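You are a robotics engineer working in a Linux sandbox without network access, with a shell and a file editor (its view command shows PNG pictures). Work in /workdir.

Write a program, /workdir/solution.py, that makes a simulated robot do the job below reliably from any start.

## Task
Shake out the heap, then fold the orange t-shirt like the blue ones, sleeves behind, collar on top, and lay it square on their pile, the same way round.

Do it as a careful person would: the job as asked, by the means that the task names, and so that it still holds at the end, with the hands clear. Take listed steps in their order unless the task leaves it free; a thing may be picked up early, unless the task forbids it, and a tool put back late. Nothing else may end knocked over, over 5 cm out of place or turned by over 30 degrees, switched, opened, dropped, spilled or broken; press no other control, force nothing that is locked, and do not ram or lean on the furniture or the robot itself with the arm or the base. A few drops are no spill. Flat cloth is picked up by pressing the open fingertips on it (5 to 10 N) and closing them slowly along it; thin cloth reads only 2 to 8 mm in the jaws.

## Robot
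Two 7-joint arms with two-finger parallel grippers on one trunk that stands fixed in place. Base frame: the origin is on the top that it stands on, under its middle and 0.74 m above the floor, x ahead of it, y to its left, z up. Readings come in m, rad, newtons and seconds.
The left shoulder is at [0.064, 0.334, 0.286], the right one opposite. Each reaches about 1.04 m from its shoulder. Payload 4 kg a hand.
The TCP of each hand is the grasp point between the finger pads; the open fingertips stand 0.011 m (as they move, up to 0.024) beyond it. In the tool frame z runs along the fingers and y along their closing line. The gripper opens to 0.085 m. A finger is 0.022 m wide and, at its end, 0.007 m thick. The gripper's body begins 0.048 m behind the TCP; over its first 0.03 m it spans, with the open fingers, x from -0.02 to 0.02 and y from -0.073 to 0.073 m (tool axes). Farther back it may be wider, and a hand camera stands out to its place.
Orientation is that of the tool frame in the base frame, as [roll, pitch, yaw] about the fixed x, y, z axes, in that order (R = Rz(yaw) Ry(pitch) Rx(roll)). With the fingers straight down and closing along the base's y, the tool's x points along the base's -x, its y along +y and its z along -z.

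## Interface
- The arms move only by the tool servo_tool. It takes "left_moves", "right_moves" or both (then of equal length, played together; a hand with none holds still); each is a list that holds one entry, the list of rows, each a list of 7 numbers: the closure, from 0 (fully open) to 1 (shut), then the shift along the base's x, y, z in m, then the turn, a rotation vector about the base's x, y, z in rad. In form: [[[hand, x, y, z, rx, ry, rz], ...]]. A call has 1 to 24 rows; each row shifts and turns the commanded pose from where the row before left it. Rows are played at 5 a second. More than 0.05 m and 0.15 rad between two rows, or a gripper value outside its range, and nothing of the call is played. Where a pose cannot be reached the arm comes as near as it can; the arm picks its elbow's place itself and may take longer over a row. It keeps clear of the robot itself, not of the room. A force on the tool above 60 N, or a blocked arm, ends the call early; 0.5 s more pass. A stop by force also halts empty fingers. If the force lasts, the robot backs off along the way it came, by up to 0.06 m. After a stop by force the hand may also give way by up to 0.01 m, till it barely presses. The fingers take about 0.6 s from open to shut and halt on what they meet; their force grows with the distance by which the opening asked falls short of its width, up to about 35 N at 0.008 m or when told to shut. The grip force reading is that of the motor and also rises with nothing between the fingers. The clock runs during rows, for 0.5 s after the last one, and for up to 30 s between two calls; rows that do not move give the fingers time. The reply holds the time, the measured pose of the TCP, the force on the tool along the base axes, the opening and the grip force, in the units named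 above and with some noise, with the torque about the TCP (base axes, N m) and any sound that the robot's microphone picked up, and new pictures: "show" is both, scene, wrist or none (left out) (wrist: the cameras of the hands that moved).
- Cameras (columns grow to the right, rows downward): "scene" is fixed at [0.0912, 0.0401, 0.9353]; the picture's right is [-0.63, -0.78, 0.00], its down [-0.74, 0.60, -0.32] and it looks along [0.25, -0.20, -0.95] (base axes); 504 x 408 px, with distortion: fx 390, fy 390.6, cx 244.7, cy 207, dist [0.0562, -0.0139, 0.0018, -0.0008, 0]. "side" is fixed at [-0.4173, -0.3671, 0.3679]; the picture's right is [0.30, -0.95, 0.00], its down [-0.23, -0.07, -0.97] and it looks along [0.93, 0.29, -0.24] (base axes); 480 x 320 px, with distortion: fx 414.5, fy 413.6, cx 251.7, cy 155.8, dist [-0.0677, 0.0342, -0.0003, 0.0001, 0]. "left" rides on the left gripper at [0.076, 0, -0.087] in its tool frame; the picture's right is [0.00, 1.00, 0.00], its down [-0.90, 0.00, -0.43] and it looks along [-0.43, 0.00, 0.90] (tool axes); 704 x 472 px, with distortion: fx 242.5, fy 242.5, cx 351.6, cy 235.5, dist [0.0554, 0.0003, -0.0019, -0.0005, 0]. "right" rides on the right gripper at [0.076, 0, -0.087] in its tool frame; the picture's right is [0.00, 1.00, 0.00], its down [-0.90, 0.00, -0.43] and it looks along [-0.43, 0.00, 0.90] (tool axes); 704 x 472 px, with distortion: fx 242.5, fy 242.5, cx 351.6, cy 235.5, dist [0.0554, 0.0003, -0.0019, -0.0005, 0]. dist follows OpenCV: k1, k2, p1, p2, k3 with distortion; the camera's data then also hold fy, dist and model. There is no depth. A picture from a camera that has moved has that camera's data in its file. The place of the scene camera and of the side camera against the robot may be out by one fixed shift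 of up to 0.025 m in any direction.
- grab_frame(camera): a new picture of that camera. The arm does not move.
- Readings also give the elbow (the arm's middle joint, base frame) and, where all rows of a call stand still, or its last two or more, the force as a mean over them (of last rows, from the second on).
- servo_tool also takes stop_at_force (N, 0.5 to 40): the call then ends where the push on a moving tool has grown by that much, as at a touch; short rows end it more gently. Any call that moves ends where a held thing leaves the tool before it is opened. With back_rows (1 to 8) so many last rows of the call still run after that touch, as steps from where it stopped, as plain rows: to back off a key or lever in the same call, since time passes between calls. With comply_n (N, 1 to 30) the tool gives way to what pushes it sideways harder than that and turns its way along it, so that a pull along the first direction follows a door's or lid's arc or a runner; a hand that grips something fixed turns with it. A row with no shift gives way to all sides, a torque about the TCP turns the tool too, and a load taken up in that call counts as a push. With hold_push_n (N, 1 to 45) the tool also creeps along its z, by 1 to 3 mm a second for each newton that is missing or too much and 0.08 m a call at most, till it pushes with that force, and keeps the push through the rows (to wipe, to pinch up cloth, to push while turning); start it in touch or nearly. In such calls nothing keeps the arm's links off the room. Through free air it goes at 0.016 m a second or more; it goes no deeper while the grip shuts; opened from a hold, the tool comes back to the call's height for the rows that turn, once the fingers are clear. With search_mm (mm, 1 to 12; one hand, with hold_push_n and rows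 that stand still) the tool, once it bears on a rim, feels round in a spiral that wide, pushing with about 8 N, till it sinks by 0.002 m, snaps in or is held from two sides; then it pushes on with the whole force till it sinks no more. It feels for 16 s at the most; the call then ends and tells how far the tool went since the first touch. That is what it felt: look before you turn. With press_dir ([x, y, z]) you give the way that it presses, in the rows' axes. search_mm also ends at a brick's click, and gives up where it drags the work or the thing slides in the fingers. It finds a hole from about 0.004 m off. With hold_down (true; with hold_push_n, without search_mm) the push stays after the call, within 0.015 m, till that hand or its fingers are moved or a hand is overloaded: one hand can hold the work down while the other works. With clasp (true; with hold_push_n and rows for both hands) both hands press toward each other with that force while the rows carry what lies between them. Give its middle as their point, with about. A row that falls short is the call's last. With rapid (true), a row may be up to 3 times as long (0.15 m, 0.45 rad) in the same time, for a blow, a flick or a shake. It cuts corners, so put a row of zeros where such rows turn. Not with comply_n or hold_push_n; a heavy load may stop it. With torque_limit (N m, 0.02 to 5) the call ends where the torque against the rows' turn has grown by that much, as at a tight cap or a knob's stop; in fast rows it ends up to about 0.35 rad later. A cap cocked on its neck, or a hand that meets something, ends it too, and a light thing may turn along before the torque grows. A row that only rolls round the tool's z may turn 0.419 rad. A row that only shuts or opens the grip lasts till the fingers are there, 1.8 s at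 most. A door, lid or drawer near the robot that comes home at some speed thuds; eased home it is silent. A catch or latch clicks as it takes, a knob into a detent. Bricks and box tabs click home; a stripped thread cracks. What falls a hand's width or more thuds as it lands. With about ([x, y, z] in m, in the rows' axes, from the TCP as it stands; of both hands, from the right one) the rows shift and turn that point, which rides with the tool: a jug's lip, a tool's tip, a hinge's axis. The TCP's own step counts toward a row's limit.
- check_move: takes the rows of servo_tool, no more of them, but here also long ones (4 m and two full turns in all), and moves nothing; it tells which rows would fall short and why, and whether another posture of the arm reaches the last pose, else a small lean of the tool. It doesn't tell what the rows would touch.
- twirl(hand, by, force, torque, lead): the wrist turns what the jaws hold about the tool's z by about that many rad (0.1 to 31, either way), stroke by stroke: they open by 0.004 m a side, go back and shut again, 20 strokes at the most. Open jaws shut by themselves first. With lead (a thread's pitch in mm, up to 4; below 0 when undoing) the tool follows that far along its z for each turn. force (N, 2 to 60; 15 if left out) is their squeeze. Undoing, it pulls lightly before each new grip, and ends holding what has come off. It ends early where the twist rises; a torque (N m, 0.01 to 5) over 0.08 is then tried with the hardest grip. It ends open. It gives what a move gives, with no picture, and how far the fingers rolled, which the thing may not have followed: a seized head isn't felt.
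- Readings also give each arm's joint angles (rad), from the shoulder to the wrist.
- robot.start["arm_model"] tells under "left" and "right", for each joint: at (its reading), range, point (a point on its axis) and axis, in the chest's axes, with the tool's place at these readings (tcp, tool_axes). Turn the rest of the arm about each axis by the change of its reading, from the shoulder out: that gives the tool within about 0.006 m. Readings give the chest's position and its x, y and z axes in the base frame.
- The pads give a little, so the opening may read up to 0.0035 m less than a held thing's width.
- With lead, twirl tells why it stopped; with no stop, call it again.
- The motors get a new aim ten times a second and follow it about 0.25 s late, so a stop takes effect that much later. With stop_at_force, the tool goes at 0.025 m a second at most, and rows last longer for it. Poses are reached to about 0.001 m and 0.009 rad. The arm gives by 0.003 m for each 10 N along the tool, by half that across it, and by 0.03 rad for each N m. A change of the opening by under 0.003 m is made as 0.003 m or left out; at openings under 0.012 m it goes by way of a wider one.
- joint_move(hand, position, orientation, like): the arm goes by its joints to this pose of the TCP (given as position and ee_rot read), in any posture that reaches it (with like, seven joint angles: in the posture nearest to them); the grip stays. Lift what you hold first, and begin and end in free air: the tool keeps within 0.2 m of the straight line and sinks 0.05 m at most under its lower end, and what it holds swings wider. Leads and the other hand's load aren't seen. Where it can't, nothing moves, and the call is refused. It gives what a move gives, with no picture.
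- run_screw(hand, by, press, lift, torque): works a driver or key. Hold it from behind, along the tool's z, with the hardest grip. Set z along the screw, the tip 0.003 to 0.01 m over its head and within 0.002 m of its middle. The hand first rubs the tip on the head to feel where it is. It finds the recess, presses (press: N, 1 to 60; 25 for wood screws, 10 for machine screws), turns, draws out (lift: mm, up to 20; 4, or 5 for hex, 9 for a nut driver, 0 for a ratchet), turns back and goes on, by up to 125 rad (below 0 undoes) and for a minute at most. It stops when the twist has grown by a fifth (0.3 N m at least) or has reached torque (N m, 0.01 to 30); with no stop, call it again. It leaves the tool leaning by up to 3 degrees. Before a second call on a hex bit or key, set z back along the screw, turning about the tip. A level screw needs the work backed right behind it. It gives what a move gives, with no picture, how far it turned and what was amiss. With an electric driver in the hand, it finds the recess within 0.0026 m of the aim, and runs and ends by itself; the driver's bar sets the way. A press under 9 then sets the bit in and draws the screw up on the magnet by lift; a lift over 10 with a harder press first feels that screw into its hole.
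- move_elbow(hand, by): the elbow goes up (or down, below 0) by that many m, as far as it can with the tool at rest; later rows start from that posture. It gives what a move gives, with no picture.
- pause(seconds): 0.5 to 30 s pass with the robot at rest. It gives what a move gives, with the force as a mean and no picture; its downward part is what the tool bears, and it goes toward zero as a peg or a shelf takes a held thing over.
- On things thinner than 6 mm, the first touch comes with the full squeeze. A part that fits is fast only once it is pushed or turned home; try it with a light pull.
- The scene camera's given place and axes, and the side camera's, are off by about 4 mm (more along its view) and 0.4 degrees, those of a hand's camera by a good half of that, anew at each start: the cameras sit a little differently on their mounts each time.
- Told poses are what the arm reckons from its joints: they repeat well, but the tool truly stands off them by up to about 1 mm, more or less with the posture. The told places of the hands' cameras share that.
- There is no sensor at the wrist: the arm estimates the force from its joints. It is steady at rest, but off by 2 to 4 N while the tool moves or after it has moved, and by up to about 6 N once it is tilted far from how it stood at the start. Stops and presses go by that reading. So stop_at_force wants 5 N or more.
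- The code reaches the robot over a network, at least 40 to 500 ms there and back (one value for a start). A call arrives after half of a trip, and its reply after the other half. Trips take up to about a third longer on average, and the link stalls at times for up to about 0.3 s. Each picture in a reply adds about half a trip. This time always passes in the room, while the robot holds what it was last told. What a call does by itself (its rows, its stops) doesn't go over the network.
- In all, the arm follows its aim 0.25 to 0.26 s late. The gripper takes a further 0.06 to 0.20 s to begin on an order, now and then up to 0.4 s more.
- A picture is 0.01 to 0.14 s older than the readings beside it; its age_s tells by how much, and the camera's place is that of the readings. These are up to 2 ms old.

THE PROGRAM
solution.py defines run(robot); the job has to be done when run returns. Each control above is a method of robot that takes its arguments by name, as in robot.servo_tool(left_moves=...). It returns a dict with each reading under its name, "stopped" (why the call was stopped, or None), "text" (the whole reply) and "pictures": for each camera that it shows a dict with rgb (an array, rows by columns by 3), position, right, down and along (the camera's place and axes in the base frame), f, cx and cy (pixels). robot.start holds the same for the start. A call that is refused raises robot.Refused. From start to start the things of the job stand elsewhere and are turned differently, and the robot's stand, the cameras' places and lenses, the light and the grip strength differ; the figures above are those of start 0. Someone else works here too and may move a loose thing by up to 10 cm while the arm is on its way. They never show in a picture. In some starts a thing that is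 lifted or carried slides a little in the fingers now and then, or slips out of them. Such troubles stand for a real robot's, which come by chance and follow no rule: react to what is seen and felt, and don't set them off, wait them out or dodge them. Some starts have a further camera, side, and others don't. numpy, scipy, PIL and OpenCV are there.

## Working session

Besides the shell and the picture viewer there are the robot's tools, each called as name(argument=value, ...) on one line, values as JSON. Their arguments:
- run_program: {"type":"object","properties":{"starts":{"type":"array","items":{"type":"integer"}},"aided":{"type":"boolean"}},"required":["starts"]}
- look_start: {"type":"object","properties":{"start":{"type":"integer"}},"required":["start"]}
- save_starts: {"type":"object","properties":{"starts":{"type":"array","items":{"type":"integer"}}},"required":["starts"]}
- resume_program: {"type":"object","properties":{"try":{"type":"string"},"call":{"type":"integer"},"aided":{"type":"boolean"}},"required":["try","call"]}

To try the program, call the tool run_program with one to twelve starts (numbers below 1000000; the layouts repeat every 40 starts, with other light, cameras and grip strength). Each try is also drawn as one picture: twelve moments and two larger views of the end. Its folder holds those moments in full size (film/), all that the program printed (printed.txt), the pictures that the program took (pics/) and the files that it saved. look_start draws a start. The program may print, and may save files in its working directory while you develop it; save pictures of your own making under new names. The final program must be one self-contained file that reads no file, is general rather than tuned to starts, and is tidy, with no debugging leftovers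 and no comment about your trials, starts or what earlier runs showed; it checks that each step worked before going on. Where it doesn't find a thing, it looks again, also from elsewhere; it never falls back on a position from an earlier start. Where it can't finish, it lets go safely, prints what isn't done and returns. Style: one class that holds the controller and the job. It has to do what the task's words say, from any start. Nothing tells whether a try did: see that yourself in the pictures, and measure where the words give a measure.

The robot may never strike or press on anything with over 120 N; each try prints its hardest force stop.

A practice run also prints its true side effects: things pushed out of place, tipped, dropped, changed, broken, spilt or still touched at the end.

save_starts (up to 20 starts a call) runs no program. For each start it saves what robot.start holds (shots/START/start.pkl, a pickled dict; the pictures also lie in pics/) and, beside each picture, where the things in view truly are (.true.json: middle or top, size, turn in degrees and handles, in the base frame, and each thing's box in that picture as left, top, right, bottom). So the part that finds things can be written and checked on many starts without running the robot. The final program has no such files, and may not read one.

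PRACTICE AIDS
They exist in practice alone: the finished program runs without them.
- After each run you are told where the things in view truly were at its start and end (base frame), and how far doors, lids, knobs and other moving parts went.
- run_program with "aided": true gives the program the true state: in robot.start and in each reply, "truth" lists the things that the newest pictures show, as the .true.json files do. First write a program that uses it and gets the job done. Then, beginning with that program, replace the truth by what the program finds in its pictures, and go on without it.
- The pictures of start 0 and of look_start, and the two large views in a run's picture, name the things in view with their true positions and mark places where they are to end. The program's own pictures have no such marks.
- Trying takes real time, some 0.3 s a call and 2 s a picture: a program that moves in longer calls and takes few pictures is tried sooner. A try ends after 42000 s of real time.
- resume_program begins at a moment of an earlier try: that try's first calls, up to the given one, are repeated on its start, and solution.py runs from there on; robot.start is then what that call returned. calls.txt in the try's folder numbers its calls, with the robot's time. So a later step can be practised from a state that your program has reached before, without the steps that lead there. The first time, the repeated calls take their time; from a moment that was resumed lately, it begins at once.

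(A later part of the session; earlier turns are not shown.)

```bash
cd /workdir; cat dev/p/5_hand.py dev/p/6_job.py
```

```text
    # Handling the cloth

    def approach(self, goals):
        """Bring hands over their goals, squaring the arms while the hands are still apart."""
        poses = {hand: self.parked(hand) for hand in HANDS}
        for hand, goal in goals.items():
            aside = (0, 0.05 * SIDE[hand] * (len(goals) - 1))
            poses[hand] = moved(goal, goal[XY] + aside, 0.19)
        self.travel(poses, fixed_end=False)
        for hand in goals:
            self.square_arm(hand)
        self.move({hand: [moved(goal, z=goal[Z] + 0.1)] for hand, goal in goals.items()})

    def touch_down(self, goals):
        """Lower open hands to their goals, or till they bear on something."""
        goals = dict(goals)
        while goals and self.play({hand: [goal] for hand, goal in goals.items()},
                                  step=0.02, stop_at_force=12):
            del goals[max(goals, key=lambda hand: self.reading[hand + "_force"][2])]

    def pinch(self, cloth, plan):
        """Press the open fingertips on the cloth and close them along it."""
        if plan.spots is None:
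            raise Setback("the shirt lies out of reach")
        spots, grasps = dict(plan.spots), dict(plan.grasps)
        for attempt in range(3):
            starts = {}
            for hand, spot in spots.items():
                grasp = grasps[hand]
                rise = (fingertip(spot.gap) + 0.002 - 0.0255) * np.cos(norm(grasp[LEAN]))
                starts[hand] = moved(grasp, grasp[XY] + self.sweep(spot, grasp), grasp[Z] + rise,
                                     gap=spot.gap)
            if attempt == 0:
                self.approach(starts)
                if not all(self.still_there(cloth, hand, spots[hand].point) for hand in spots):
                    if area(self.look(cloth.outline).mask ^ cloth.mask) > 0.25 * area(cloth.mask):
                        self.last = None
                        raise Setback("the shirt has been moved")
                    self.approach(starts)
            self.move({hand: [moved(start, z=start[Z] + 0.045)] for hand, start in starts.items()})
            self.last = None
            self.touch_down(starts)
            self.move({hand: self.closing(starts[hand], grasps[hand], self.at[hand][Z])
                       for hand in spots})
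            spots = {hand: spot._replace(gap=spot.gap + 0.012)
                     for hand, spot in spots.items() if not self.holds(hand)}
            if not spots:
                return
            self.move({hand: [moved(self.at[hand], z=self.at[hand][Z] + rise, gap=spot.gap)
                              for rise in (0.01, 0.02, 0.045)] for hand, spot in spots.items()})
            for hand, spot in spots.items():
                grasps[hand] = moved(grasps[hand], grasps[hand][XY] - 0.01 * towards(spot.out))
        raise Setback("the fingers found no cloth")

    @staticmethod
    def closing(start, grasp, z):
        """The way of a pinch. The hand rises as the closing fingers grow longer.

        It sways a little, because rows that only work the grip last much longer.
        """
        shares = np.array([0.2, 0.4, 0.6, 0.8, 1, 1, 1])
        way = start + shares[:, None] * (grasp - start)
        way[:5, XY] += 0.0008 * np.outer((-1, 1, -1, 1, -1), towards(grasp[YAW]))
        return moved(way, z=z + np.sqrt(shares) * (grasp[Z] - start[Z]))

    def release(self, aways, gap=0.036, loosen=0.0):
        """Open hands a little and draw them off the cloth, each by its own way.

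        As they rise they close in by `loosen`, in case the hem lies taut round a finger of each.
        """
        steps = ((0.1, 0, 0.0015, 1 / 3), (0.2, 0, 0.003, 2 / 3), (0.3, 0, 0.0045, 1),
                 (0.5, 0, 0.01, 1), (0.75, 0, 0.017, 1), (1, 0.3, 0.035, 1), (1, 1, 0.06, 1),
                 (1, 1, 0.1, 1))
        middle = np.mean([self.at[hand][XY] for hand in aways], 0)
        ways = {}
        for hand, away in aways.items():
            here = self.at[hand]
            inward = loosen * unit(middle - here[XY])
            ways[hand] = [moved(here, here[XY] + off * away + closer * inward, here[Z] + rise,
                                gap=opening * gap) for off, closer, rise, opening in steps]
        self.play(self.route(ways)[1])

    def smooth_out(self, hands, stroke):
        """Open hands and stroke out the creases that they have pinched."""
        steps = ((0, 0.001, 0.011), (0.02, 0.002, 0.022), (0.04, 0.002, 0.022), (0.33, 0.002, 0.022),
                 (0.66, 0.002, 0.022), (1, 0.004, 0.022), (1.2, 0.02, 0.03), (1.3, 0.06, 0.04),
                 (1.3, 0.1, 0.04))
        self.play(self.route({
            hand: [moved(self.at[hand], self.at[hand][XY] + share * stroke, self.at[hand][Z] + rise,
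                         gap=gap) for share, rise, gap in steps] for hand in hands})[1])

    def follow(self, ways, step=0.047):
        """Take what the hands hold along their ways, and over the pile where they cross it."""
        ways = subdivided(self.at, self.route(ways)[1], step, 0.14)
        for way in ways.values():
            floor = np.interp(self.pile_distance(way[:, XY]), (0.03, 0.065), (PILE_HEIGHT + 0.032, 0))
            way[:, Z] = np.maximum(way[:, Z], floor)
        self.move(ways)

    def stretch(self, limit):
        """Part the hands till the cloth between them is just taut. Returns their distance."""
        while True:
            line = self.at["left"][XY] - self.at["right"][XY]
            forces = np.subtract(self.reading["right_force"], self.reading["left_force"])
            slack = 3.5 - forces[XY] @ unit(line) / 2
            widen = min(0.012 if slack > 0 else slack / 600, limit - norm(line))
            if abs(widen) > 0.003:
                self.move({hand: [moved(here, here[XY] + SIDE[hand] * unit(line) * widen / 2)]
                           for hand, here in self.at.items()})
            if widen < 0.012:
                return norm(self.at["left"][XY] - self.at["right"][XY])

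    def shake(self, hands):
        z = self.at[hands[0]][Z]
        top = np.clip(0.5, z, z + 0.05)
        self.move({hand: [moved(self.at[hand], z=height)
                          for height in (top, top - 0.11, top, top - 0.11, z)] for hand in hands},
                  step=0.13)

    @staticmethod
    def drag_path(drop):
        return [(drop + 0.02, drop + 0.08, 0), (drop - 0.08, drop - 0.03, 0),
                (drop / 2 - 0.02, drop / 2 + 0.015, 0.1), (0.04, 0.06, 0.3), (0, 0.032, 0.3)]

    def plan_lay(self, hold, spots):
        def ways(spots, grasps, lay):
            down = self.hang_poses(spots, grasps, lay, hold.span, hold.splay,
                                   self.drag_path(hold.drop))
            up = self.carry(grasps, {hand: way[0] for hand, way in down.items()})
            return {hand: np.vstack([up[hand][1::2], down[hand][1:]]) for hand in spots}

        def choices(hands):
            return [(cost + 6 * sum(laid.lay is lay for laid in self.lays), lay)
                    for cost, lay in self.lay_places(hold, hands)]

        return self.plan(spots, choices, ways)

    def lay(self, cloth, hold, plan):
        """Pick the shirt up, shake it out and drag it down. Returns it as it then lies."""
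        self.lays.append(Laid(hold, plan.choice))
        self.missed += [spot.point for spot in plan.spots.values()]
        self.pinch(cloth, plan)
        self.missed.clear()
        hands, lay, path = list(plan.spots), plan.choice, self.drag_path(hold.drop)
        span = min(norm(self.at[hands[0]][XY] - self.at[hands[-1]][XY]), hold.span)
        hung = self.hang_poses(plan.spots, plan.grasps, lay, span, hold.splay, path)
        self.follow(self.carry(self.at, {hand: way[0] for hand, way in hung.items()}))
        self.raise_elbows()
        if len(hands) == 2:
            span = self.stretch(hold.span)
        self.shake(hands)
        down = self.hang_poses(plan.spots, plan.grasps, lay, span, hold.splay, path[1:])
        inward = {hand: 0.005 * unit(lay.end - way[-1, XY]) for hand, way in down.items()}
        for hand in hands:
            down[hand][-1, XY] += inward[hand]
        self.follow(down)
        self.release({hand: 0.014 * lay.drag + 1.5 * inward[hand] for hand in hands},
                     loosen=0.02 * (span > 0.2))
        self.last = self.lays[-1]
        return self.look(place(lay.end, lay.drag, [
            (x, y) for x in (-hold.span / 2, hold.span / 2) for y in (0.02, -hold.drop)]))

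    def let_go(self, lay_out=True):
        """Bring down whatever the hands still hold, and open them."""
        hands = [hand for hand in HANDS if self.holds(hand)]
        empty = [hand for hand in HANDS if hand not in hands]
        if empty:
            self.play({hand: [moved(self.at[hand], z=self.at[hand][Z] + rise, gap=0.05)
                              for rise in (0.01, 0.02, 0.05)] for hand in empty})
        if hands:
            if lay_out and len(hands) == 1 and self.at[hands[0]][Z] > 0.09:
                self.attempt(self.drag_down, hands[0])
            places = np.array([self.at[hand][XY] for hand in hands])
            z = 0.04 + PILE_HEIGHT * (self.pile_distance(places).min() < 0.04)
            self.play(self.route({hand: [moved(self.at[hand], z=z, lean=(0, 0))]
                                  for hand in hands})[1])
            self.release(dict.fromkeys(hands, np.zeros(2)), gap=0.06)

    def drag_down(self, hand):
        """Lay the shirt that hangs from one hand out on free table."""
        self.travel({OTHER[hand]: self.parked(OTHER[hand])})
        lay = self.lay_places(BY_ONE_TIP, (hand,))[0][1]
        way = self.hang_poses({hand: None}, self.at, lay, 0, None,
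                              self.drag_path(BY_ONE_TIP.drop))[hand]
        self.follow({hand: np.vstack([self.carry(self.at, {hand: way[0]})[hand], way[1:]])})
        self.centre = lay.end - 0.2 * lay.drag

    # Spreading the shirt

    @staticmethod
    def tip(cloth, point, inset=0.018, gap=0.05, leeway=0.026):
        near = cloth.points[norm(cloth.points - point, axis=1) < 0.06]
        out = unit(point - near.mean(0))
        return Spot(point - inset * out, heading(out), False, gap, leeway)

    def tips(self, cloth, origin):
        """The points of the shirt that stick out, those farthest from an origin first."""
        points = cloth.outline[cv2.convexHull(cloth.outline.astype(np.float32),
                                              returnPoints=False)[:, 0]]
        found = []
        for point in points[np.argsort(-norm(points - origin, axis=1))]:
            if all(norm(point - other) > 0.05 for other in found):
                found.append(point)
        return found

    @staticmethod
    def flap(cloth, held):
        """What sticks out most from the side of a shirt that hung from a point, if anything."""
        body = despeckled(cloth.mask, 0.034)
        depth = norm(cloth.points - held, axis=1)
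        lengths = (CELL * ndimage.distance_transform_edt(~body)[cloth.mask]
                   * (depth > 0.13) * (depth < depth.max() - 0.07))
        return cloth.points[lengths.argmax()] if body.any() and lengths.max() > 0.006 else None

    def hem_spots(self, cloth, corners):
        along = unit(corners[1] - corners[0])
        out = left_of(along) * np.sign(left_of(along) @ (corners[0] - cloth.points.mean(0)))
        spots = []
        for corner, inward in zip(corners, (along, -along)):
            points = local(corner + 0.024 * inward, out, cloth.points)
            edge = points[(abs(points[:, 0]) < 0.008) & (abs(points[:, 1]) < 0.06), 1]
            depth = 0.026 - (edge.max() if len(edge) else 0)
            spots.append(Spot(corner + 0.024 * inward - depth * out, heading(out), True, 0.036))
        return spots

    def released_corners(self, cloth, lay):
        """The corners of the hem that the hands have just laid down, if they lie clear."""
        corners = [self.tip_near(cloth, place(lay.end, lay.drag, (0.15 * x, 0.02)),
                                 unit(place(0, lay.drag, (x, 1)))) for x in (1, -1)]
        found = all(corner is not None for corner in corners)
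        return corners if found and 0.22 < norm(corners[0] - corners[1]) < 0.35 else None

    def lays_since(self, holds):
        """The holds used since the last of some kinds."""
        return list(itertools.takewhile(lambda hold: hold not in holds,
                                        (laid.hold for laid in reversed(self.lays))))

    def offers(self, cloth):
        """The ways to take the shirt next, each with a cost for the work that then remains.

        What hangs lowest from any point is a corner or a cuff, and what hangs lowest from
        that lies diagonally opposite. Held by these ends, the shirt opens but for one fold.
        Only the collar and the hem lead to each other; a sleeve between them is the way out.
        """
        hold, lay = self.last or (None, None)
        held = cloth.points.mean(0) if lay is None else lay.end + 0.3 * bool(hold.span) * lay.drag
        tips = self.tips(cloth, held)[:5]
        for tip in tips:
            shorter = norm(tips[0] - held) - norm(tip - held)
            yield 200 + 300 * shorter, BY_ONE_TIP, [self.tip(cloth, tip, 0.016, leeway=0.052)]
        if lay is None:
            return
        if hold == BY_ONE_TIP and cdist(cloth.outline, cloth.outline).max() < 0.43:
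            flap = self.flap(cloth, held)
            if flap is not None:
                yield 180, BY_A_FLAP, [self.tip(cloth, flap, 0.016)]

        first = self.tips(cloth, tips[0])[0]
        ends = first, self.tips(cloth, first)[0]
        used = self.lays_since(ROPES)
        shape = self.recognise(cloth, lay.drag) if hold.span else None
        doubt = 300 * max(0.9 - shape.match, 0) if shape else 0
        tries = len(self.lays_since([BY_THE_ENDS]))
        if norm(ends[0] - ends[1]) > 0.44 - 0.008 * max(tries - 4, 0) * (shape is None):
            yield (100 + 50 * used.count(BY_THE_ENDS) + doubt, BY_THE_ENDS,
                   [self.tip(cloth, end) for end in ends])
        if hold in (BY_THE_HEM, TO_CHANGE_HANDS) and not (shape.match > 0.85 and shape.corners):
            if corners := self.released_corners(cloth, lay):
                shape, doubt = Shape(1, area(cloth.star) > 0.0003, corners, None), 15
        if shape is None or shape.match < 0.7:
            return

        face_up = shape.face_up
        if face_up is None:
            face_up = bool(hold == BY_THE_SLEEVES and lay.side < 0)
        order = slice(None, None, -1 if face_up else 1)
        if shape.cuffs:
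            yield (45 + 40 * used.count(BY_THE_SLEEVES) + doubt, BY_THE_SLEEVES,
                   [self.tip(cloth, cuff, 0.022, 0.06) for cuff in shape.cuffs[order]])
        if shape.corners:
            clean = area(cloth.mask) > (0.098 if hold == BY_THE_ENDS else 0.088)
            cost = (30 if clean else 60) * used.count(BY_THE_HEM) + 70 * (not clean) + doubt
            spots = self.hem_spots(cloth, shape.corners[order])
< truncated lines 284-290 >
...hat setbacks do not recur, they blur the costs and add to those of missed spots.
        """
        offers = []
        for cost, hold, spots in self.offers(cloth):
            cost += 100 * any(norm(spot.point - point) < 0.03 for spot in spots for point in self.missed)
            offers.append((cost + self.random.uniform(0, 10 * self.setbacks), hold, spots))
        least, best = np.inf, None
        for cost, hold, spots in sorted(offers, key=lambda offer: offer[0]):
            if cost + 5 < least:
                plan = self.plan_lay(hold, spots)
                if plan.spots and cost + plan.cost < least:
                    least, best = cost + plan.cost, (hold, plan)
        if best is None:
            raise Setback("the shirt lies out of reach")
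        return best

    def spread(self):
        """Shake the shirt out and lay it down till it is flat and face down, with room to fold."""
        cloth = self.look()
        while self.reading["t"] < TIME_LIMIT:
            hold, plan = self.choose_lay(cloth)
            cloth = self.lay(cloth, hold, plan)
            if hold == BY_THE_HEM:
                flat = self.fit_flat(cloth, -plan.choice.drag)
                side = self.free_side(cloth.points.mean(0), flat.ahead)
                if (self.is_flat(cloth, flat, side)
                        and self.fold_costs(cloth.points, flat, [side])[0] < IMPOSSIBLE):
                    return cloth, flat, side
        raise Setback("the shirt does not lie flat")

    def is_flat(self, cloth, flat, side):
        """Whether the shirt lies face down with its sleeves out, judged less strictly in time.

        The side that is not the free one may lean on the pile.
        """
        leniency = min(self.lays_since(ROPES).count(BY_THE_HEM) - 1, 3)
        x = side * local(flat.hem, flat.ahead, cloth.points)[:, 0]
        return (area(cloth.star) < 0.0003 and flat.share > 0.94 - 0.03 * leniency
                and min(x.max(), 0.025 * self.meets_pile(cloth) - x.min()) > 0.16 - 0.002 * leniency)

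    def fold_costs(self, points, flat, sides=(1, -1)):
        """The costs of folding in sides of a flat shirt, and of stacking it."""
        plans = [self.plan_side(points, flat, side) for side in sides] + [self.plan_stack(flat)]
        return [plan.cost if plan else IMPOSSIBLE for plan in plans]

    # Folding

    @staticmethod
    def edge_spot(origin, ahead, point, out, gap, leeway=0.0):
        """A spot at an edge, given in axes of its own."""
        return Spot(place(origin, ahead, point), heading(place(0, ahead, out)), True, gap, leeway)

    @staticmethod
    def swing(spots, grasps, targets):
        """Ways that take pinched spots through upright arcs to their targets."""
        shares = np.linspace(0, 1, 9)[1:]
        ways = {}
        for (hand, spot), target in zip(spots.items(), targets):
            grasp, line = grasps[hand], target - spot.point
            ways[hand] = moved(
                np.tile(grasp, (8, 1)),
                grasp[XY] + np.outer(1 - np.cos(np.pi * shares), target - grasp[XY]) / 2,
                grasp[Z] + (0.037 - grasp[Z]) * shares + 0.35 * norm(line) * np.sin(np.pi * shares),
                lean=np.outer(1 - shares, grasp[LEAN]) + 0.3 * np.outer(shares, unit(line)))
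        return ways

    def plan_side(self, points, flat, side):
        """How to fold in what lies beyond the fold line on one side; None if nothing does.

        The targets fall a little short, since a fold can be drawn in but not pushed out.
        """
        x, y = (local(flat.hem, flat.ahead, points) * (side, 1)).T
        beyond = x > FOLD_LINE + 0.026
        rows = []
        if np.sum(beyond & (y < 0.2)) > 10:
            rows.append(max(y[beyond].min(), -0.005) + 0.022)
        if np.sum(beyond & (y >= 0.2)) > 10:
            rows.append(y[np.argmax((x + 0.4 * y) * beyond * (y >= 0.2))] - 0.024)
        if not rows:
            return None
        points = np.array([(x[abs(y - row) < 0.008].max() - 0.026, row) for row in rows])
        points[:, 0] = np.maximum(points[:, 0], FOLD_LINE + 0.005)
        if len(rows) == 2 and rows[1] - rows[0] < 0.13:
            points = points[1:]
        spots = [self.edge_spot(flat.hem, flat.ahead, point * (side, 1), (side, 0), 0.036, 0.013)
                 for point in points]
        points[:, 0] -= np.maximum(2 * (points[:, 0] - FOLD_LINE) - 0.025 + 0.02 * (points[:, 1] < 0.2),
                                   0.025)
        targets = place(flat.hem, flat.ahead, points * (side, 1))
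        return self.plan(spots, lambda hands: [(0, targets)], self.swing)

    def draw_in(self, hands, flat, side):
        """Move what the hands hold inward till the fold lies on the fold line."""
        for unseen in (0.008, 0):
            overhangs = [self.overhang(hand, flat, side) for hand in hands]
            steps = np.clip([2 * (unseen if each is None else each) for each in overhangs], 0, 0.045)
            if steps.max() < 0.007:
                return
            inward = side * left_of(flat.ahead)
            self.follow({hand: [moved(self.at[hand], self.at[hand][XY] + step * inward)]
                         for hand, step in zip(hands, steps)})

    def look_at_flat(self, flat):
        """Find the shirt, and make sure that its middle still lies where it should."""
        cloth = self.look(place(flat.hem, flat.ahead, [(0, 0), (0, LENGTH)]))
        middle = list(itertools.product((-0.05, 0, 0.05), np.linspace(0.03, 0.35, 8)))
        if lookup(cloth.mask, place(flat.hem, flat.ahead, middle)).mean() < 0.85:
            raise Setback("the shirt no longer lies flat")
        return cloth

    def fold_side(self, cloth, flat, side):
        """Fold one side in, with its sleeve, till nothing of it is left outside."""
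        for _ in range(3):
            plan = self.plan_side(cloth.points, flat, side)
            if plan is None:
                break
            self.pinch(cloth, plan)
            try:
                self.follow(self.swing(plan.spots, self.at, plan.choice))
                self.draw_in(plan.spots, flat, side)
                self.smooth_out(plan.spots, 0.016 * side * left_of(flat.ahead))
            except Setback:
                self.let_go(lay_out=False)
            cloth = self.look_at_flat(flat)
        return cloth

    @staticmethod
    def slide(spots, grasps, choice):
        """Ways that draw the shirt along the table from one set of axes to another."""
        flat, goal = choice
        shares, rises = np.array([(0.05, 0.008), (0.5, 0.01), (0.95, 0.01), (1, 0.005)]).T
        ways = {}
        for hand in spots:
            grasp = grasps[hand]
            end = moved(grasp, place(goal.hem, goal.ahead, local(flat.hem, flat.ahead, grasp[XY])),
                        yaw=grasp[YAW] + wrap(heading(goal.ahead) - heading(flat.ahead)))
            ways[hand] = moved(grasp + np.outer(shares, end - grasp), z=grasp[Z] + rises)
        return ways

    def plan_slide(self, cloth, flat, side):
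        """How to draw the shirt away from the pile by the side that is folded in."""
        outline = np.c_[side * np.minimum(RIM[:, 0], FOLD_LINE), RIM[:, 1]]
        rows = np.array([0.085, 0.3])
        held = np.c_[side * (self.side_edge(cloth, flat, side, rows) - 0.026), rows]
        options = []
        for distance, slant, turn in itertools.product(
                np.arange(0.03, 0.14, 0.02), (-0.4, -0.2, 0, 0.2, 0.4), np.linspace(-0.24, 0.24, 7)):
            ahead = towards(heading(flat.ahead) + turn)
            middle = place(flat.hem, flat.ahead, (side * distance, 0.2 + slant * distance))
            goal = Flat(middle - 0.2 * ahead, ahead, flat.share)
            points, ends = (place(goal.hem, goal.ahead, part) for part in (outline, held))
            if abs(turn) * 0.2 < distance:
                cost = (excess(0.035 - self.pile_distance(points).min(), 0.012)
                        + self.clutter(points).max() + self.footing(ends).sum()
                        + 150 * distance ** 2 + 8 * slant ** 2 + 40 * turn ** 2)
                ease = min(sum(lookup(self.ease[hand][0], end) for hand, end in zip(order, ends))
                           for order in ORDERS)
                options.append((cost + ease, cost, goal, points))
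        options.sort(key=lambda option: option[0])
        choices = [(cost + np.minimum(self.fold_costs(points, goal, [-side]), 40).sum(), (flat, goal))
                   for _, cost, goal, points in options[:24:2]]
        spots = [self.edge_spot(flat.hem, flat.ahead, point, (side, 0), 0.036) for point in held]
        return self.plan(spots, lambda hands: choices, self.slide)

    def make_room(self, cloth, flat, side):
        """Draw the shirt clear of the pile, which also pulls its other side flat."""
        plan = self.plan_slide(cloth, flat, side)
        if plan.spots is None:
            return cloth, flat
        self.pinch(cloth, plan)
        self.follow(self.slide(plan.spots, self.at, plan.choice), step=0.025)
        flat = plan.choice[1]
        self.release(dict.fromkeys(plan.spots, -0.015 * side * left_of(flat.ahead)))
        cloth = self.look_at_flat(flat)
        return cloth, self.fit_fold(cloth, flat, side)

    def fold_sides(self, cloth, flat, side):
        """Fold both sides in, the free one first. Returns the strip that is left, and its axes."""
        cloth = self.fold_side(cloth, flat, side)
        flat = self.fit_fold(cloth, flat, side)
        if self.meets_pile(cloth):
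            cloth, flat = self.make_room(cloth, flat, side)
        for each in (-side, side):
            cloth = self.fold_side(cloth, flat, each)
        strip = self.fit_strip(cloth, flat)
        if strip.share < 0.85 or area(cloth.star) > 0.001:
            raise Setback("the sides are not folded in evenly")
        return cloth, strip

    # Stacking

    def stack_path(self, row, neck):
        """The path of the shoulders, pinched at a row of the strip, as it is laid on the pile.

        The hem lands where it leaves just enough cloth to reach the far edge and, from
        there, the near one.
        """
        edge = self.pile.size[1] / 2
        landing, end = neck - 3 * edge - 0.038, edge - (neck - row) + 0.012
        path = [(landing, row + 0.075, 0), (landing, row + 0.045, 0), (-edge - 0.022, row - 0.135, 0),
                (-edge + 0.045, row - 0.17, 0), (end - 0.075, 0.143, -0.1), (end - 0.03, 0.083, -0.2),
                (end, 0.036, -0.3)]
        return np.array(path) + (0, PILE_HEIGHT, 0)

    def lay_on_pile(self):
        return Lay(self.pile.centre, -self.pile.collar, 1)

    def stack_ways(self, spots, grasps, choice):
        """Ways that peel the strip off the table, carry it to the pile and lay it down."""
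        path, peel = choice
        span = norm(spots["left"].point - spots["right"].point) + 0.004
        down = self.hang_poses(spots, grasps, self.lay_on_pile(), span, None, path)
        shares, rises = np.array([(0, 0.06), (0.6, 0.55), (1, 1)]).T
        up = {hand: moved(np.tile(grasp, (3, 1)), grasp[XY] + np.outer(shares, peel),
                          grasp[Z] + rises * (path[0, 1] - grasp[Z]))
              for hand, grasp in grasps.items()}
        over = self.carry({hand: up[hand][-1] for hand in HANDS},
                          {hand: down[hand][0] for hand in HANDS})
        return {hand: np.vstack([up[hand], over[hand][2:-1], down[hand]]) for hand in HANDS}

    def plan_stack(self, strip, column=0.074, row=LENGTH - 0.062, neck=LENGTH):
        spots = [self.edge_spot(strip.hem, strip.ahead, (x, row), (0, 1), 0.066)
                 for x in (-column, column)]
        path = self.stack_path(row, neck)
        choices = [(cost, (path, -peel * strip.ahead))
                   for cost, peel in ((0, 0.26), (3, 0.18), (7, 0.1))]
        return self.plan(spots, lambda hands: choices, self.stack_ways)

    def stack(self, cloth, strip):
        """Hang the strip from its shoulders and fold it in half as it is laid on the pile."""
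        x, y = local(strip.hem, strip.ahead, cloth.points).T
        column = np.clip(abs(np.percentile(x[y > y.max() - 0.09], (1, 99))).mean() - 0.022,
                         0.066, 0.078)
        row = np.mean([y[abs(x - at) < 0.008].max() for at in (-column, column)]) - 0.052
        self.find_pile(self.pile.centre)
        plan = self.plan_stack(strip, column, row, y.max())
        self.pinch(cloth, plan)
        ways, down = self.stack_ways(plan.spots, self.at, plan.choice), plan.choice[0][1:]
        self.follow({hand: way[:-len(down)] for hand, way in ways.items()}, step=0.04)
        self.raise_elbows()
        self.reading = self.robot.pause(seconds=1.0)
        span = self.stretch(2 * column + 0.004)
        self.follow(self.hang_poses(plan.spots, plan.grasps, self.lay_on_pile(), span, None, down),
                    step=0.033)
        self.smooth_out(HANDS, 0.06 * self.pile.collar)

    def look_at_pile(self):
        corners = np.array([(-0.5, -0.5), (0.5, 0.5)]) * self.pile.size
        return self.look(place(self.pile.centre, self.pile.collar, corners), PILE_HEIGHT + 0.012)

    def is_neat(self, cloth):
        """Whether the shirt covers the pile, print up, with nothing sticking out."""
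        points = local(self.pile.centre, self.pile.collar, cloth.points)
        low, high = np.percentile(points, (1, 99), axis=0)
        misses = np.r_[low + self.pile.size / 2, high - self.pile.size / 2]
        beside = self.blue_mask(cloth.view) & ~grown(cloth.mask, 0.03)
        return (abs(misses).max() < 0.02 and abs(high - low - self.pile.size).max() < 0.022
                and (np.maximum(low - points, points - high) < 0.013).all()
                and area(cloth.star) > 0.001 and area(beside) < 0.0005)

    def do_job(self):
        if self.pile is None:
            self.survey()
        while True:
            self.stack(*self.fold_sides(*self.spread()))
            if self.is_neat(self.look_at_pile()):
                return
            if self.reading["t"] > LAST_RESTART:
                print("The shirt lies folded on the pile, but not squarely.")
                return

    def attempt(self, step, *arguments):
        """Take a step. Returns what went wrong, if anything."""
        try:
            step(*arguments)
        except (Setback, self.robot.Refused, ValueError) as setback:
            return setback
        return None

    def work(self):
        """Do the job, starting over after a setback for as long as there is time."""
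        while setback := self.attempt(self.do_job):
            self.attempt(self.let_go)
            self.setbacks += 1
            if self.reading["t"] > TIME_LIMIT or self.setbacks > 20:
                print(f"The shirt is not neatly folded on the pile: {setback}.")
                break
        self.attempt(self.play, {hand: [moved(here, z=max(here[Z], 0.25))]
                                 for hand, here in self.at.items()})


def run(robot):
    ShirtFolder(robot).work()
```

```bash
cd /workdir; cat dev/p/3_vision.py
```

```text
    # Seeing

    def view(self, camera, height=None):
        """Take a picture, redraw it from above and sort its colours."""
        picture = self.robot.grab_frame(camera=camera)["pictures"][camera]
        eye = np.array(picture["position"], float)
        level = self.ground(GRID) + 0.005 if height is None else np.full(GRID.shape[:2], height)
        rays = np.dstack([GRID, level]) - eye
        x, y, depth = (rays @ np.array(picture[axis]) for axis in ("right", "down", "along"))
        x, y = x / np.maximum(depth, 0.01), y / np.maximum(depth, 0.01)
        k1, k2, p1, p2, k3 = picture.get("dist", np.zeros(5))
        r2 = np.minimum(x * x + y * y, 4)
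        scale = 1 + r2 * (k1 + r2 * (k2 + r2 * k3))
        column = (x * scale + 2 * p1 * x * y + p2 * (r2 + 2 * x * x)) * picture["f"] + picture["cx"]
        row = ((y * scale + 2 * p2 * x * y + p1 * (r2 + 2 * y * y))
               * picture.get("fy", picture["f"]) + picture["cy"])
        rows, columns = picture["rgb"].shape[:2]
        seen = (r2 < 4) & (column > 2) & (column < columns - 3) & (row > 2) & (row < rows - 3)
        seen &= ~self.hidden(camera, eye, rays[::4, ::4])
        if height is None:
            for z in (PILE_HEIGHT / 2, PILE_HEIGHT):
                passes = eye[XY] + rays[..., XY] * (z - eye[Z]) / rays[..., 2:]
                seen &= (level > z) | (self.pile_distance(passes) > -0.003)
        rgb = cv2.remap(picture["rgb"], column.astype(np.float32), row.astype(np.float32),
                        cv2.INTER_LINEAR)
        foot = eye[XY] - rays[..., XY] * eye[Z] / np.minimum(rays[..., 2:], -0.01)
        return self.sort_colours(camera, rgb, seen, lookup(self.edge_distance, foot) > 0.01)

    def sort_colours(self, camera, rgb, seen, inland):
        """Sort cells by their colour against that of the table.

        Bright light pales the shirt to the colour of the floor, so the limit for orange
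        goes lower than that only inland, where there is table behind it.
        """
        shade = np.log(cv2.GaussianBlur(rgb, (3, 3), 0) + 8.0)
        colour = np.dstack([shade[..., 0] - shade[..., 1], shade[..., 2] - shade[..., 1],
                            shade[..., 1]])
        green = seen & (colour[..., 0] < -0.06) & (colour[..., 1] < 0.02) & (shade[..., 1] > 4)
        if green.sum() < 500:
            green = np.ones_like(seen)
        tint = self.tint.setdefault(camera, np.median(colour[green][:, :2], 0))
        level = np.median(colour[green][:, 2])
        red, blue, light = np.moveaxis(colour - [*tint, level], -1, 0)
        warmth = red - blue
        seen = seen & ~grown(despeckled((light < -0.6) & (abs(warmth) < 0.3), 0.004), 0.004)
        warm = warmth[~grown(~(seen & inland & (warmth > 0.15)), 0.008)]
        pale = np.percentile(warm, 10) if len(warm) else 0.5
        orange = seen & (warmth > np.where(inland, np.clip(0.55 * pale, 0.15, 0.42),
                                           np.clip(0.8 * pale, 0.42, 0.55)))
        white = (seen & ~orange & (warmth > -0.42) & (red > 0.08)
                 & (light > min(0.2, np.log(240) - level)))
        return View(rgb, warmth, seen, table=seen & ~orange & (abs(red) < 0.11) & (abs(blue) < 0.11),
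                    orange=orange, blue=seen & (warmth < -0.2), white=white)

    def hidden(self, camera, eye, rays):
        """The cells that the robot hides from a camera."""
        balls = [STAND]
        for hand in HANDS:
            arm = np.c_[self.limbs(hand, self.at[hand]), ARM_RADII]
            balls.append(arm[len(HAND_BALLS):] if hand == camera else arm)
        balls = np.concatenate(balls)
        offsets = balls[:, :3] - eye
        along = unit(rays) @ offsets.T
        blocked = (along > 0) & ((offsets ** 2).sum(1) - along ** 2 < balls[:, 3] ** 2)
        return np.kron(blocked.any(-1), np.ones((4, 4), bool))

    def hold_camera_over(self, centre, points=None, height=0.55):
        """Bring a hand's camera over a place and park the other hand. Returns the hand."""
        choices = []
        for hand, turn, tilt, drop in itertools.product(
                HANDS, np.arange(-1.5, 1.6, 0.5), (0, 0.2), (0, 0.05, 0.1, 0.15)):
            yaw = heading(centre - SHOULDER[hand][XY]) + turn
            ahead = towards(yaw)
            goal = pose(centre + ahead * ((height - drop) * np.tan(0.13 - tilt) - 0.076 + 0.087 * tilt),
                        height - drop - 0.087 - 0.076 * tilt, yaw, -ahead * tilt)
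            depth = 0 if points is None else np.ptp(points @ ahead)
            cost = (self.strain(hand, goal[None])[0] + 12 * drop + 3 * tilt + 8 * depth
                    + 0.3 * abs(turn) + self.tangle_with_parked(hand, goal))
            choices.append((cost, hand, goal))
        _, hand, goal = min(choices, key=lambda choice: choice[0])
        self.travel({hand: goal, OTHER[hand]: self.parked(OTHER[hand])})
        for each in HANDS:
            self.square_arm(each)
        self.play({hand: [self.at[hand]]})
        return hand

    def tangle_with_parked(self, hand, goal):
        poses = {hand: goal, OTHER[hand]: self.parked(OTHER[hand])}
        return self.crowding(poses["left"][None], poses["right"][None])[0, 0]

    @staticmethod
    def table_top(views):
        """The outline of the table in all views, less the floor that the first two see in it."""
        top = hull(np.any([largest(despeckled(view.table, 0.012)) for view in views], 0)
                   | (norm(GRID, axis=-1) < 0.06))
        seen, known = np.any([
            (view.seen, view.table | view.blue | grown(largest(despeckled(
                view.orange & ~grown(~top, 0.02), 0.006)), 0.03)) for view in views[:2]], 0)
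        floor = despeckled(seen & ~known, 0.004) & grown(~top, 0.06)
        return ndimage.binary_fill_holes(largest(top & ~floor))

    def survey(self):
        """Find the table top, the heap and the pile."""
        for hand in HANDS:
            self.square_arm(hand)
        for reach, spread in ((0.38, 0.28), (0.3, 0.2), (0.42, 0.4)):
            self.travel({hand: pose((reach, spread * SIDE[hand]), 0.44) for hand in HANDS})
            self.play({"left": [self.at["left"]]})
            views = [self.view(hand, 0.0) for hand in HANDS]
            self.travel({hand: self.parked(hand) for hand in HANDS})
            views.append(self.view("scene", 0.0))
            top = self.table_top(views)
            heap, pile = (max((largest(despeckled(getattr(view, colour) & top, 0.006))
                               for view in views), key=area) for colour in ("orange", "blue"))
            if area(heap) > 0.003 and area(pile) > 0.003:
                self.edge_distance = CELL * (ndimage.distance_transform_edt(top)
                                             - ndimage.distance_transform_edt(~top))
                self.ease = {hand: self.ease_map(hand) for hand in HANDS}
                self.centre = GRID[heap].mean(0)
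                if self.find_pile(GRID[pile].mean(0)):
                    return
        raise Setback("the heap or the pile is not to be seen")

    def find_pile(self, near):
        """Measure the pile from straight above, unless a part of it is covered.

        Its print lies at the end of the fold, opposite the collar.
        """
        for _ in range(3):
            view = self.view(self.hold_camera_over(near, height=0.48), PILE_HEIGHT - 0.006)
            blue = self.blue_mask(view)
            if area(blue) < 0.003:
                continue
            centre, sides, angle = cv2.minAreaRect(GRID[blue].astype(np.float32))
            centre, offset = np.array(centre), norm(centre - near)
            near = centre
            star = largest(despeckled(view.white & hull(blue), 0.004))
            if offset < 0.04:
                if not (star.any() and 0.175 < min(sides) < 0.21 < max(sides) < 0.26):
                    return False
                collar = towards(np.radians(angle + 90 * (sides[1] > sides[0])))
                collar *= np.sign(collar @ (centre - GRID[star].mean(0)))
                self.pile = Pile(centre, collar, np.sort(sides) + PILE_RIM)
                self.edge_distance = np.maximum(self.edge_distance, 0.025 - self.pile_distance(GRID))
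                self.places.clear()
                return True
        return False

    def pile_distance(self, points):
        """How far points lie outside the pile; negative on it."""
        if self.pile is None:
            return np.ones(points.shape[:-1])
        beyond = abs(local(self.pile.centre, self.pile.collar, points)) - self.pile.size / 2
        return norm(np.maximum(beyond, 0), axis=-1) + np.minimum(beyond.max(-1), 0)

    def ground(self, points):
        return PILE_HEIGHT * (self.pile_distance(points) < 0)

    def shirt_mask(self, view):
        """The shirt, and its print if that shows."""
        orange = despeckled(view.orange & (self.edge_distance > -0.004), 0.002)
        labels, count = ndimage.label(despeckled(view.white & hull(largest(orange)), 0.002))
        star = np.zeros_like(orange)
        for label in range(1, count + 1):
            patch = labels == label
            rim = grown(patch, 0.008) & ~grown(patch, 0.002)
            if rim.any() and orange[rim].mean() > 0.4 and view.blue[rim].mean() < 0.08:
                star |= patch
        mask = largest(orange | (grown(star, 0.004) & hull(largest(orange))))
        return ndimage.binary_fill_holes(mask), star

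    def look(self, expected=None, height=None):
        """Find the shirt, from more than one place if a part of it is out of sight."""
        centre = self.centre if expected is None else expected.mean(0)
        merged = None
        for attempt in range(5):
            view = self.view(self.hold_camera_over(centre, expected), height)
            if not attempt and self.pile_has_moved(view):
                self.find_pile(GRID[self.blue_mask(view)].mean(0))
                view = self.view(self.hold_camera_over(centre, expected), height)
            if merged is not None:
                fill = view.seen & ~merged.seen
                view = View(np.where(fill[..., None], view.rgb, merged.rgb),
                            *(np.where(fill, new, old) for new, old in zip(view[1:], merged[1:])))
            mask, star = self.shirt_mask(view)
            if area(mask) < 0.004:
                merged, expected = None, None
                centre = np.array([0.28, 0.2 * (attempt % 3 - 1)])
                continue
            unseen = grown(mask, 0.006) & ~view.seen & (UPRIGHT_DISTANCE > 0.09)
            self.centre = GRID[mask].mean(0)
            if merged is not None or (area(unseen) < 2e-4 and norm(self.centre - centre) < 0.1):
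                outline = GRID[mask & ~ndimage.binary_erosion(mask)]
                return Cloth(mask, GRID[mask], outline, star, view)
            if norm(self.centre - centre) < 0.1:
                merged, centre = view, (GRID[unseen].mean(0) + self.centre) / 2
            else:
                centre = self.centre
        raise Setback("the shirt is not to be seen")

    def blue_mask(self, view):
        return largest(despeckled(view.blue & (self.edge_distance > 0), 0.004))

    def pile_has_moved(self, view):
        distance = self.pile_distance(GRID)
        return area(self.blue_mask(view)) > 0.003 and (
            area(self.blue_mask(view) & (distance > 0.045)) > 0.001
            or area(despeckled(view.table & (distance < -0.025), 0.004)) > 0.001)

    def still_there(self, cloth, hand, point):
        """Whether a hovering hand sees the shirt where it lay before."""
        view = self.view(hand)
        inside = ~grown(~cloth.mask, 0.02) & (norm(GRID - point, axis=-1) < 0.2)
        return area(despeckled(inside & (view.table | view.blue), 0.004)) < 0.0005

    # Recognising how the shirt lies

    @staticmethod
    def thumbnail(mask, spot, ahead):
        """A coarse picture of a mask around a cell, with a direction upward."""
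        axes = 4 * np.array([-left_of(ahead), ahead])[:, ::-1].T
        warp = np.c_[axes, np.array(spot)[::-1] - axes @ [39.5, 39.5]]
        flags = cv2.INTER_LINEAR | cv2.WARP_INVERSE_MAP
        soft = cv2.blur(mask.astype(np.float32), (5, 5))
        return cv2.warpAffine(soft, warp, (80, 80), flags=flags).ravel()

    def folded_shapes(self):
        """The outlines of the shirt folded once, along any line, and where that line is."""
        pictures, layouts = [], []
        for normal in towards(np.radians(np.arange(0, 360, 5))):
            extent = (OUTLINE @ normal).max()
            for flap in np.arange(0, extent - normal @ (0, LENGTH / 2), 0.015):
                origin = normal * (extent - flap)
                outline = local(origin, normal, OUTLINE) / CELL
                picture = np.zeros((280, 480), np.uint8)
                for mirror in (1, -1):
                    cells = outline * (-1, mirror) + (240, 280)
                    cv2.fillPoly(picture, [np.int32(cells * 16)], 1, shift=4)
                moments = cv2.moments(picture)
                row, column = np.array([moments["m01"], moments["m10"]]) / moments["m00"]
                pictures.append(self.thumbnail(picture, (row, column), np.array([1.0, 0.0])))
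                layouts.append((origin, normal, np.array([240 - column, row - 280]) * CELL))
        return np.array(pictures), layouts

    def recognise(self, cloth, drag):
        """Match the shirt, just laid down along a direction, to one folded once.

        Its corners and its cuffs, left before right as seen from above, are None where one
        is covered, and so is the face that is up where the flap may cover the print.
        """
        pictures, layouts = self.shapes
        centre = cloth.points.mean(0)
        aheads = towards(heading(drag) + np.radians(np.arange(-20, 21, 2.5)))
        seen = np.array([self.thumbnail(cloth.mask, (centre - GRID[0, 0]) / CELL, ahead)
                         for ahead in aheads])
        common = pictures @ seen.T
        match = common / ((pictures ** 2).sum(1)[:, None] + (seen ** 2).sum(1) - common)
        starred = area(cloth.star) > 0.0003
        if starred:
            stars = np.array([self.folded(layout, STAR) for layout in layouts])
            found = local(centre, aheads, GRID[cloth.star].mean(0))
            match -= np.maximum(cdist(stars, found) - 0.045, 0)
        index, turn = np.unravel_index(match.argmax(), match.shape)
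        origin, normal, _ = layout = layouts[index]

        def at(point):
            return place(centre, aheads[turn], self.folded(layout, point))

        def covered(point):
            twin = point - 2 * ((point - origin) @ normal) * normal
            return cv2.pointPolygonTest(OUTLINE.astype(np.float32), tuple(twin), True)

        def landmarks(points, least, most):
            found = []
            for point in points:
                inside = point + 0.06 * unit(np.array([0, 0.23]) - point)
                tip = self.tip_near(cloth, at(point), unit(at(point) - at(inside)))
                if tip is None or covered(point) > 0.028:
                    return None
                found.append(tip)
            return found if least < norm(found[0] - found[1]) < most else None

        face_up = None if covered(STAR) > 0 else False
        if starred or self.print_peeps_out(cloth):
            face_up = bool((STAR - origin) @ normal < 0.02)
        return Shape(match[index, turn], face_up,
                     landmarks(CORNERS, 0.19, 0.345), landmarks(CUFFS, 0.15, 0.5))

    def print_peeps_out(self, cloth):
        inside = ~grown(~cloth.mask, 0.008) & (self.edge_distance > 0.02) & ~cloth.view.table
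        warmth = cloth.view.warmth[inside & cloth.view.seen]
        return np.sum(warmth < 0.62 * np.percentile(warmth, 10)) >= 6

    @staticmethod
    def folded(layout, points):
        """Where points of the flat shirt come to lie, from the middle of the folded one."""
        origin, normal, middle = layout
        points = local(origin, normal, points)
        points[..., 1] = -abs(points[..., 1])
        return points - middle

    @staticmethod
    def tip_near(cloth, point, outward):
        """The point of the outline that sticks out farthest near a place, if it is a tip."""
        near = cloth.outline[norm(cloth.outline - point, axis=1) < 0.055]
        if not len(near):
            return None
        tip = near[np.argmax(near @ outward)]
        sharp = area(norm(cloth.points - tip, axis=1) < 0.03) < 0.46 * np.pi * 0.03 ** 2
        return tip if sharp else None

    def meets_pile(self, cloth):
        return self.pile_distance(cloth.outline).min() < 0.02

    def free_side(self, middle, ahead):
        """1 or -1 as the right or the left side of the shirt is turned away from the pile."""
        return 1 if local(middle, ahead, self.pile.centre)[0] < 0 else -1

    def fit_flat(self, cloth, collar):
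        """Bend the outline of the flat shirt onto the one seen.

        Returns the middle of the hem, the direction to the collar and the share of the
        outline that is where it should be, but for the sleeves and a side against the pile.
        """
        samples = RIM[(RIM[:, 1] < 0.22) | (abs(RIM[:, 0]) < 0.115)]
        if self.meets_pile(cloth):
            side = self.free_side(cloth.points.mean(0), collar)
            samples = samples[(samples[:, 0] * side > -0.06) | (samples[:, 1] < 0.03)]

        def basis(points):
            x, y = points[:, 0], points[:, 1] - LENGTH / 2
            return np.c_[np.ones_like(x), x, y, 5 * x * y, 5 * y * y]

        start = place(cloth.points.mean(0), collar, samples - (0, 0.21))
        rigid = np.linalg.lstsq(basis(samples), start, rcond=None)[0]
        terms, stiffness = rigid, np.diag([0, 0.02, 0.02, 0.05, 0.05])
        for reach in np.geomspace(0.04, 0.008, 40):
            guess = basis(samples) @ terms
            distances = cdist(guess, cloth.outline)
            nearest, miss = cloth.outline[distances.argmin(1)], distances.min(1)
            visible = (lookup(self.edge_distance, guess) > 0.004) & lookup(cloth.view.seen, guess)
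            weighted = basis(samples).T * visible / (1 + (miss / reach) ** 4)
            prior = np.vstack([terms[0], unit(terms[1:3]), np.zeros((2, 2))])
            terms = np.linalg.solve(weighted @ basis(samples) + stiffness,
                                    weighted @ nearest + stiffness @ prior)
        hem, waist, neck = basis(np.array([(0, 0), (0, 0.13), (0, LENGTH)])) @ terms
        ahead = unit(neck - waist)
        sizes = norm(terms[1:3], axis=1)
        share = np.mean(miss[visible] < 0.012) * (0.9 < sizes.min() and sizes.max() < 1.1)
        return Flat(neck + ahead * ((hem - neck) @ ahead), ahead, share)

    @staticmethod
    def side_edge(cloth, flat, side, rows, width=0.008):
        """How far out the shirt reaches on one side, around each of some rows."""
        x, y = local(flat.hem, flat.ahead, cloth.points).T
        return np.array([(side * x)[abs(y - row) < width].max() for row in rows])

    def fit_fold(self, cloth, flat, side):
        """The axes of the shirt, from the edge of a side that is folded in."""
        rows = np.linspace(0.05, 0.33, 8)
        slope, offset = np.polyfit(rows, self.side_edge(cloth, flat, side, rows, 0.016), 1)
        if abs(slope) > 0.2 or abs(offset + 0.2 * slope - FOLD_LINE) > 0.04:
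            raise Setback("a side is not folded in straight")
        return Flat(place(flat.hem, flat.ahead, (side * (offset - FOLD_LINE), 0)),
                    unit(place(0, flat.ahead, (side * slope, 1))), flat.share)

    def fit_strip(self, cloth, flat):
        """The axes of the shirt with its sides folded in, and the share of it that is even."""
        y = local(flat.hem, flat.ahead, cloth.points)[:, 1]
        rows = np.linspace(y.min() + 0.04, y.max() - 0.07, 14)
        right, left = (self.side_edge(cloth, flat, side, rows, 0.004) for side in (1, -1))
        slope, offset = np.polyfit(rows, (right - left) / 2, 1)
        hem = np.percentile(y, 2) - 0.004
        even = abs(right + left - 2 * FOLD_LINE) < 0.029
        return Flat(place(flat.hem, flat.ahead, (offset + slope * hem, hem)),
                    unit(place(0, flat.ahead, (slope, 1))),
                    even.mean() * (abs(y.max() - hem - LENGTH) < 0.04))

    def overhang(self, hand, flat, side):
        """How far outside the fold line the fold lies, beside the hand that is making it."""
        view = self.view(hand, 0.014)
        rows = local(flat.hem, flat.ahead, self.at[hand][XY])[1] + np.arange(-0.07, 0.071, 0.01)
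        columns = np.arange(0.05, 0.17, CELL)
        found = []
        for row in rows[(rows > 0.015) & (rows < 0.355)]:
            cells = place(flat.hem, flat.ahead, np.c_[side * columns, np.full(len(columns), row)])
            edge = columns[lookup(view.orange, cells)].max(initial=0)
            if edge and lookup(view.table, cells)[columns < edge + 0.014].any():
                found.append(edge - FOLD_LINE)
        return np.median(found) if len(found) > 1 else None
```

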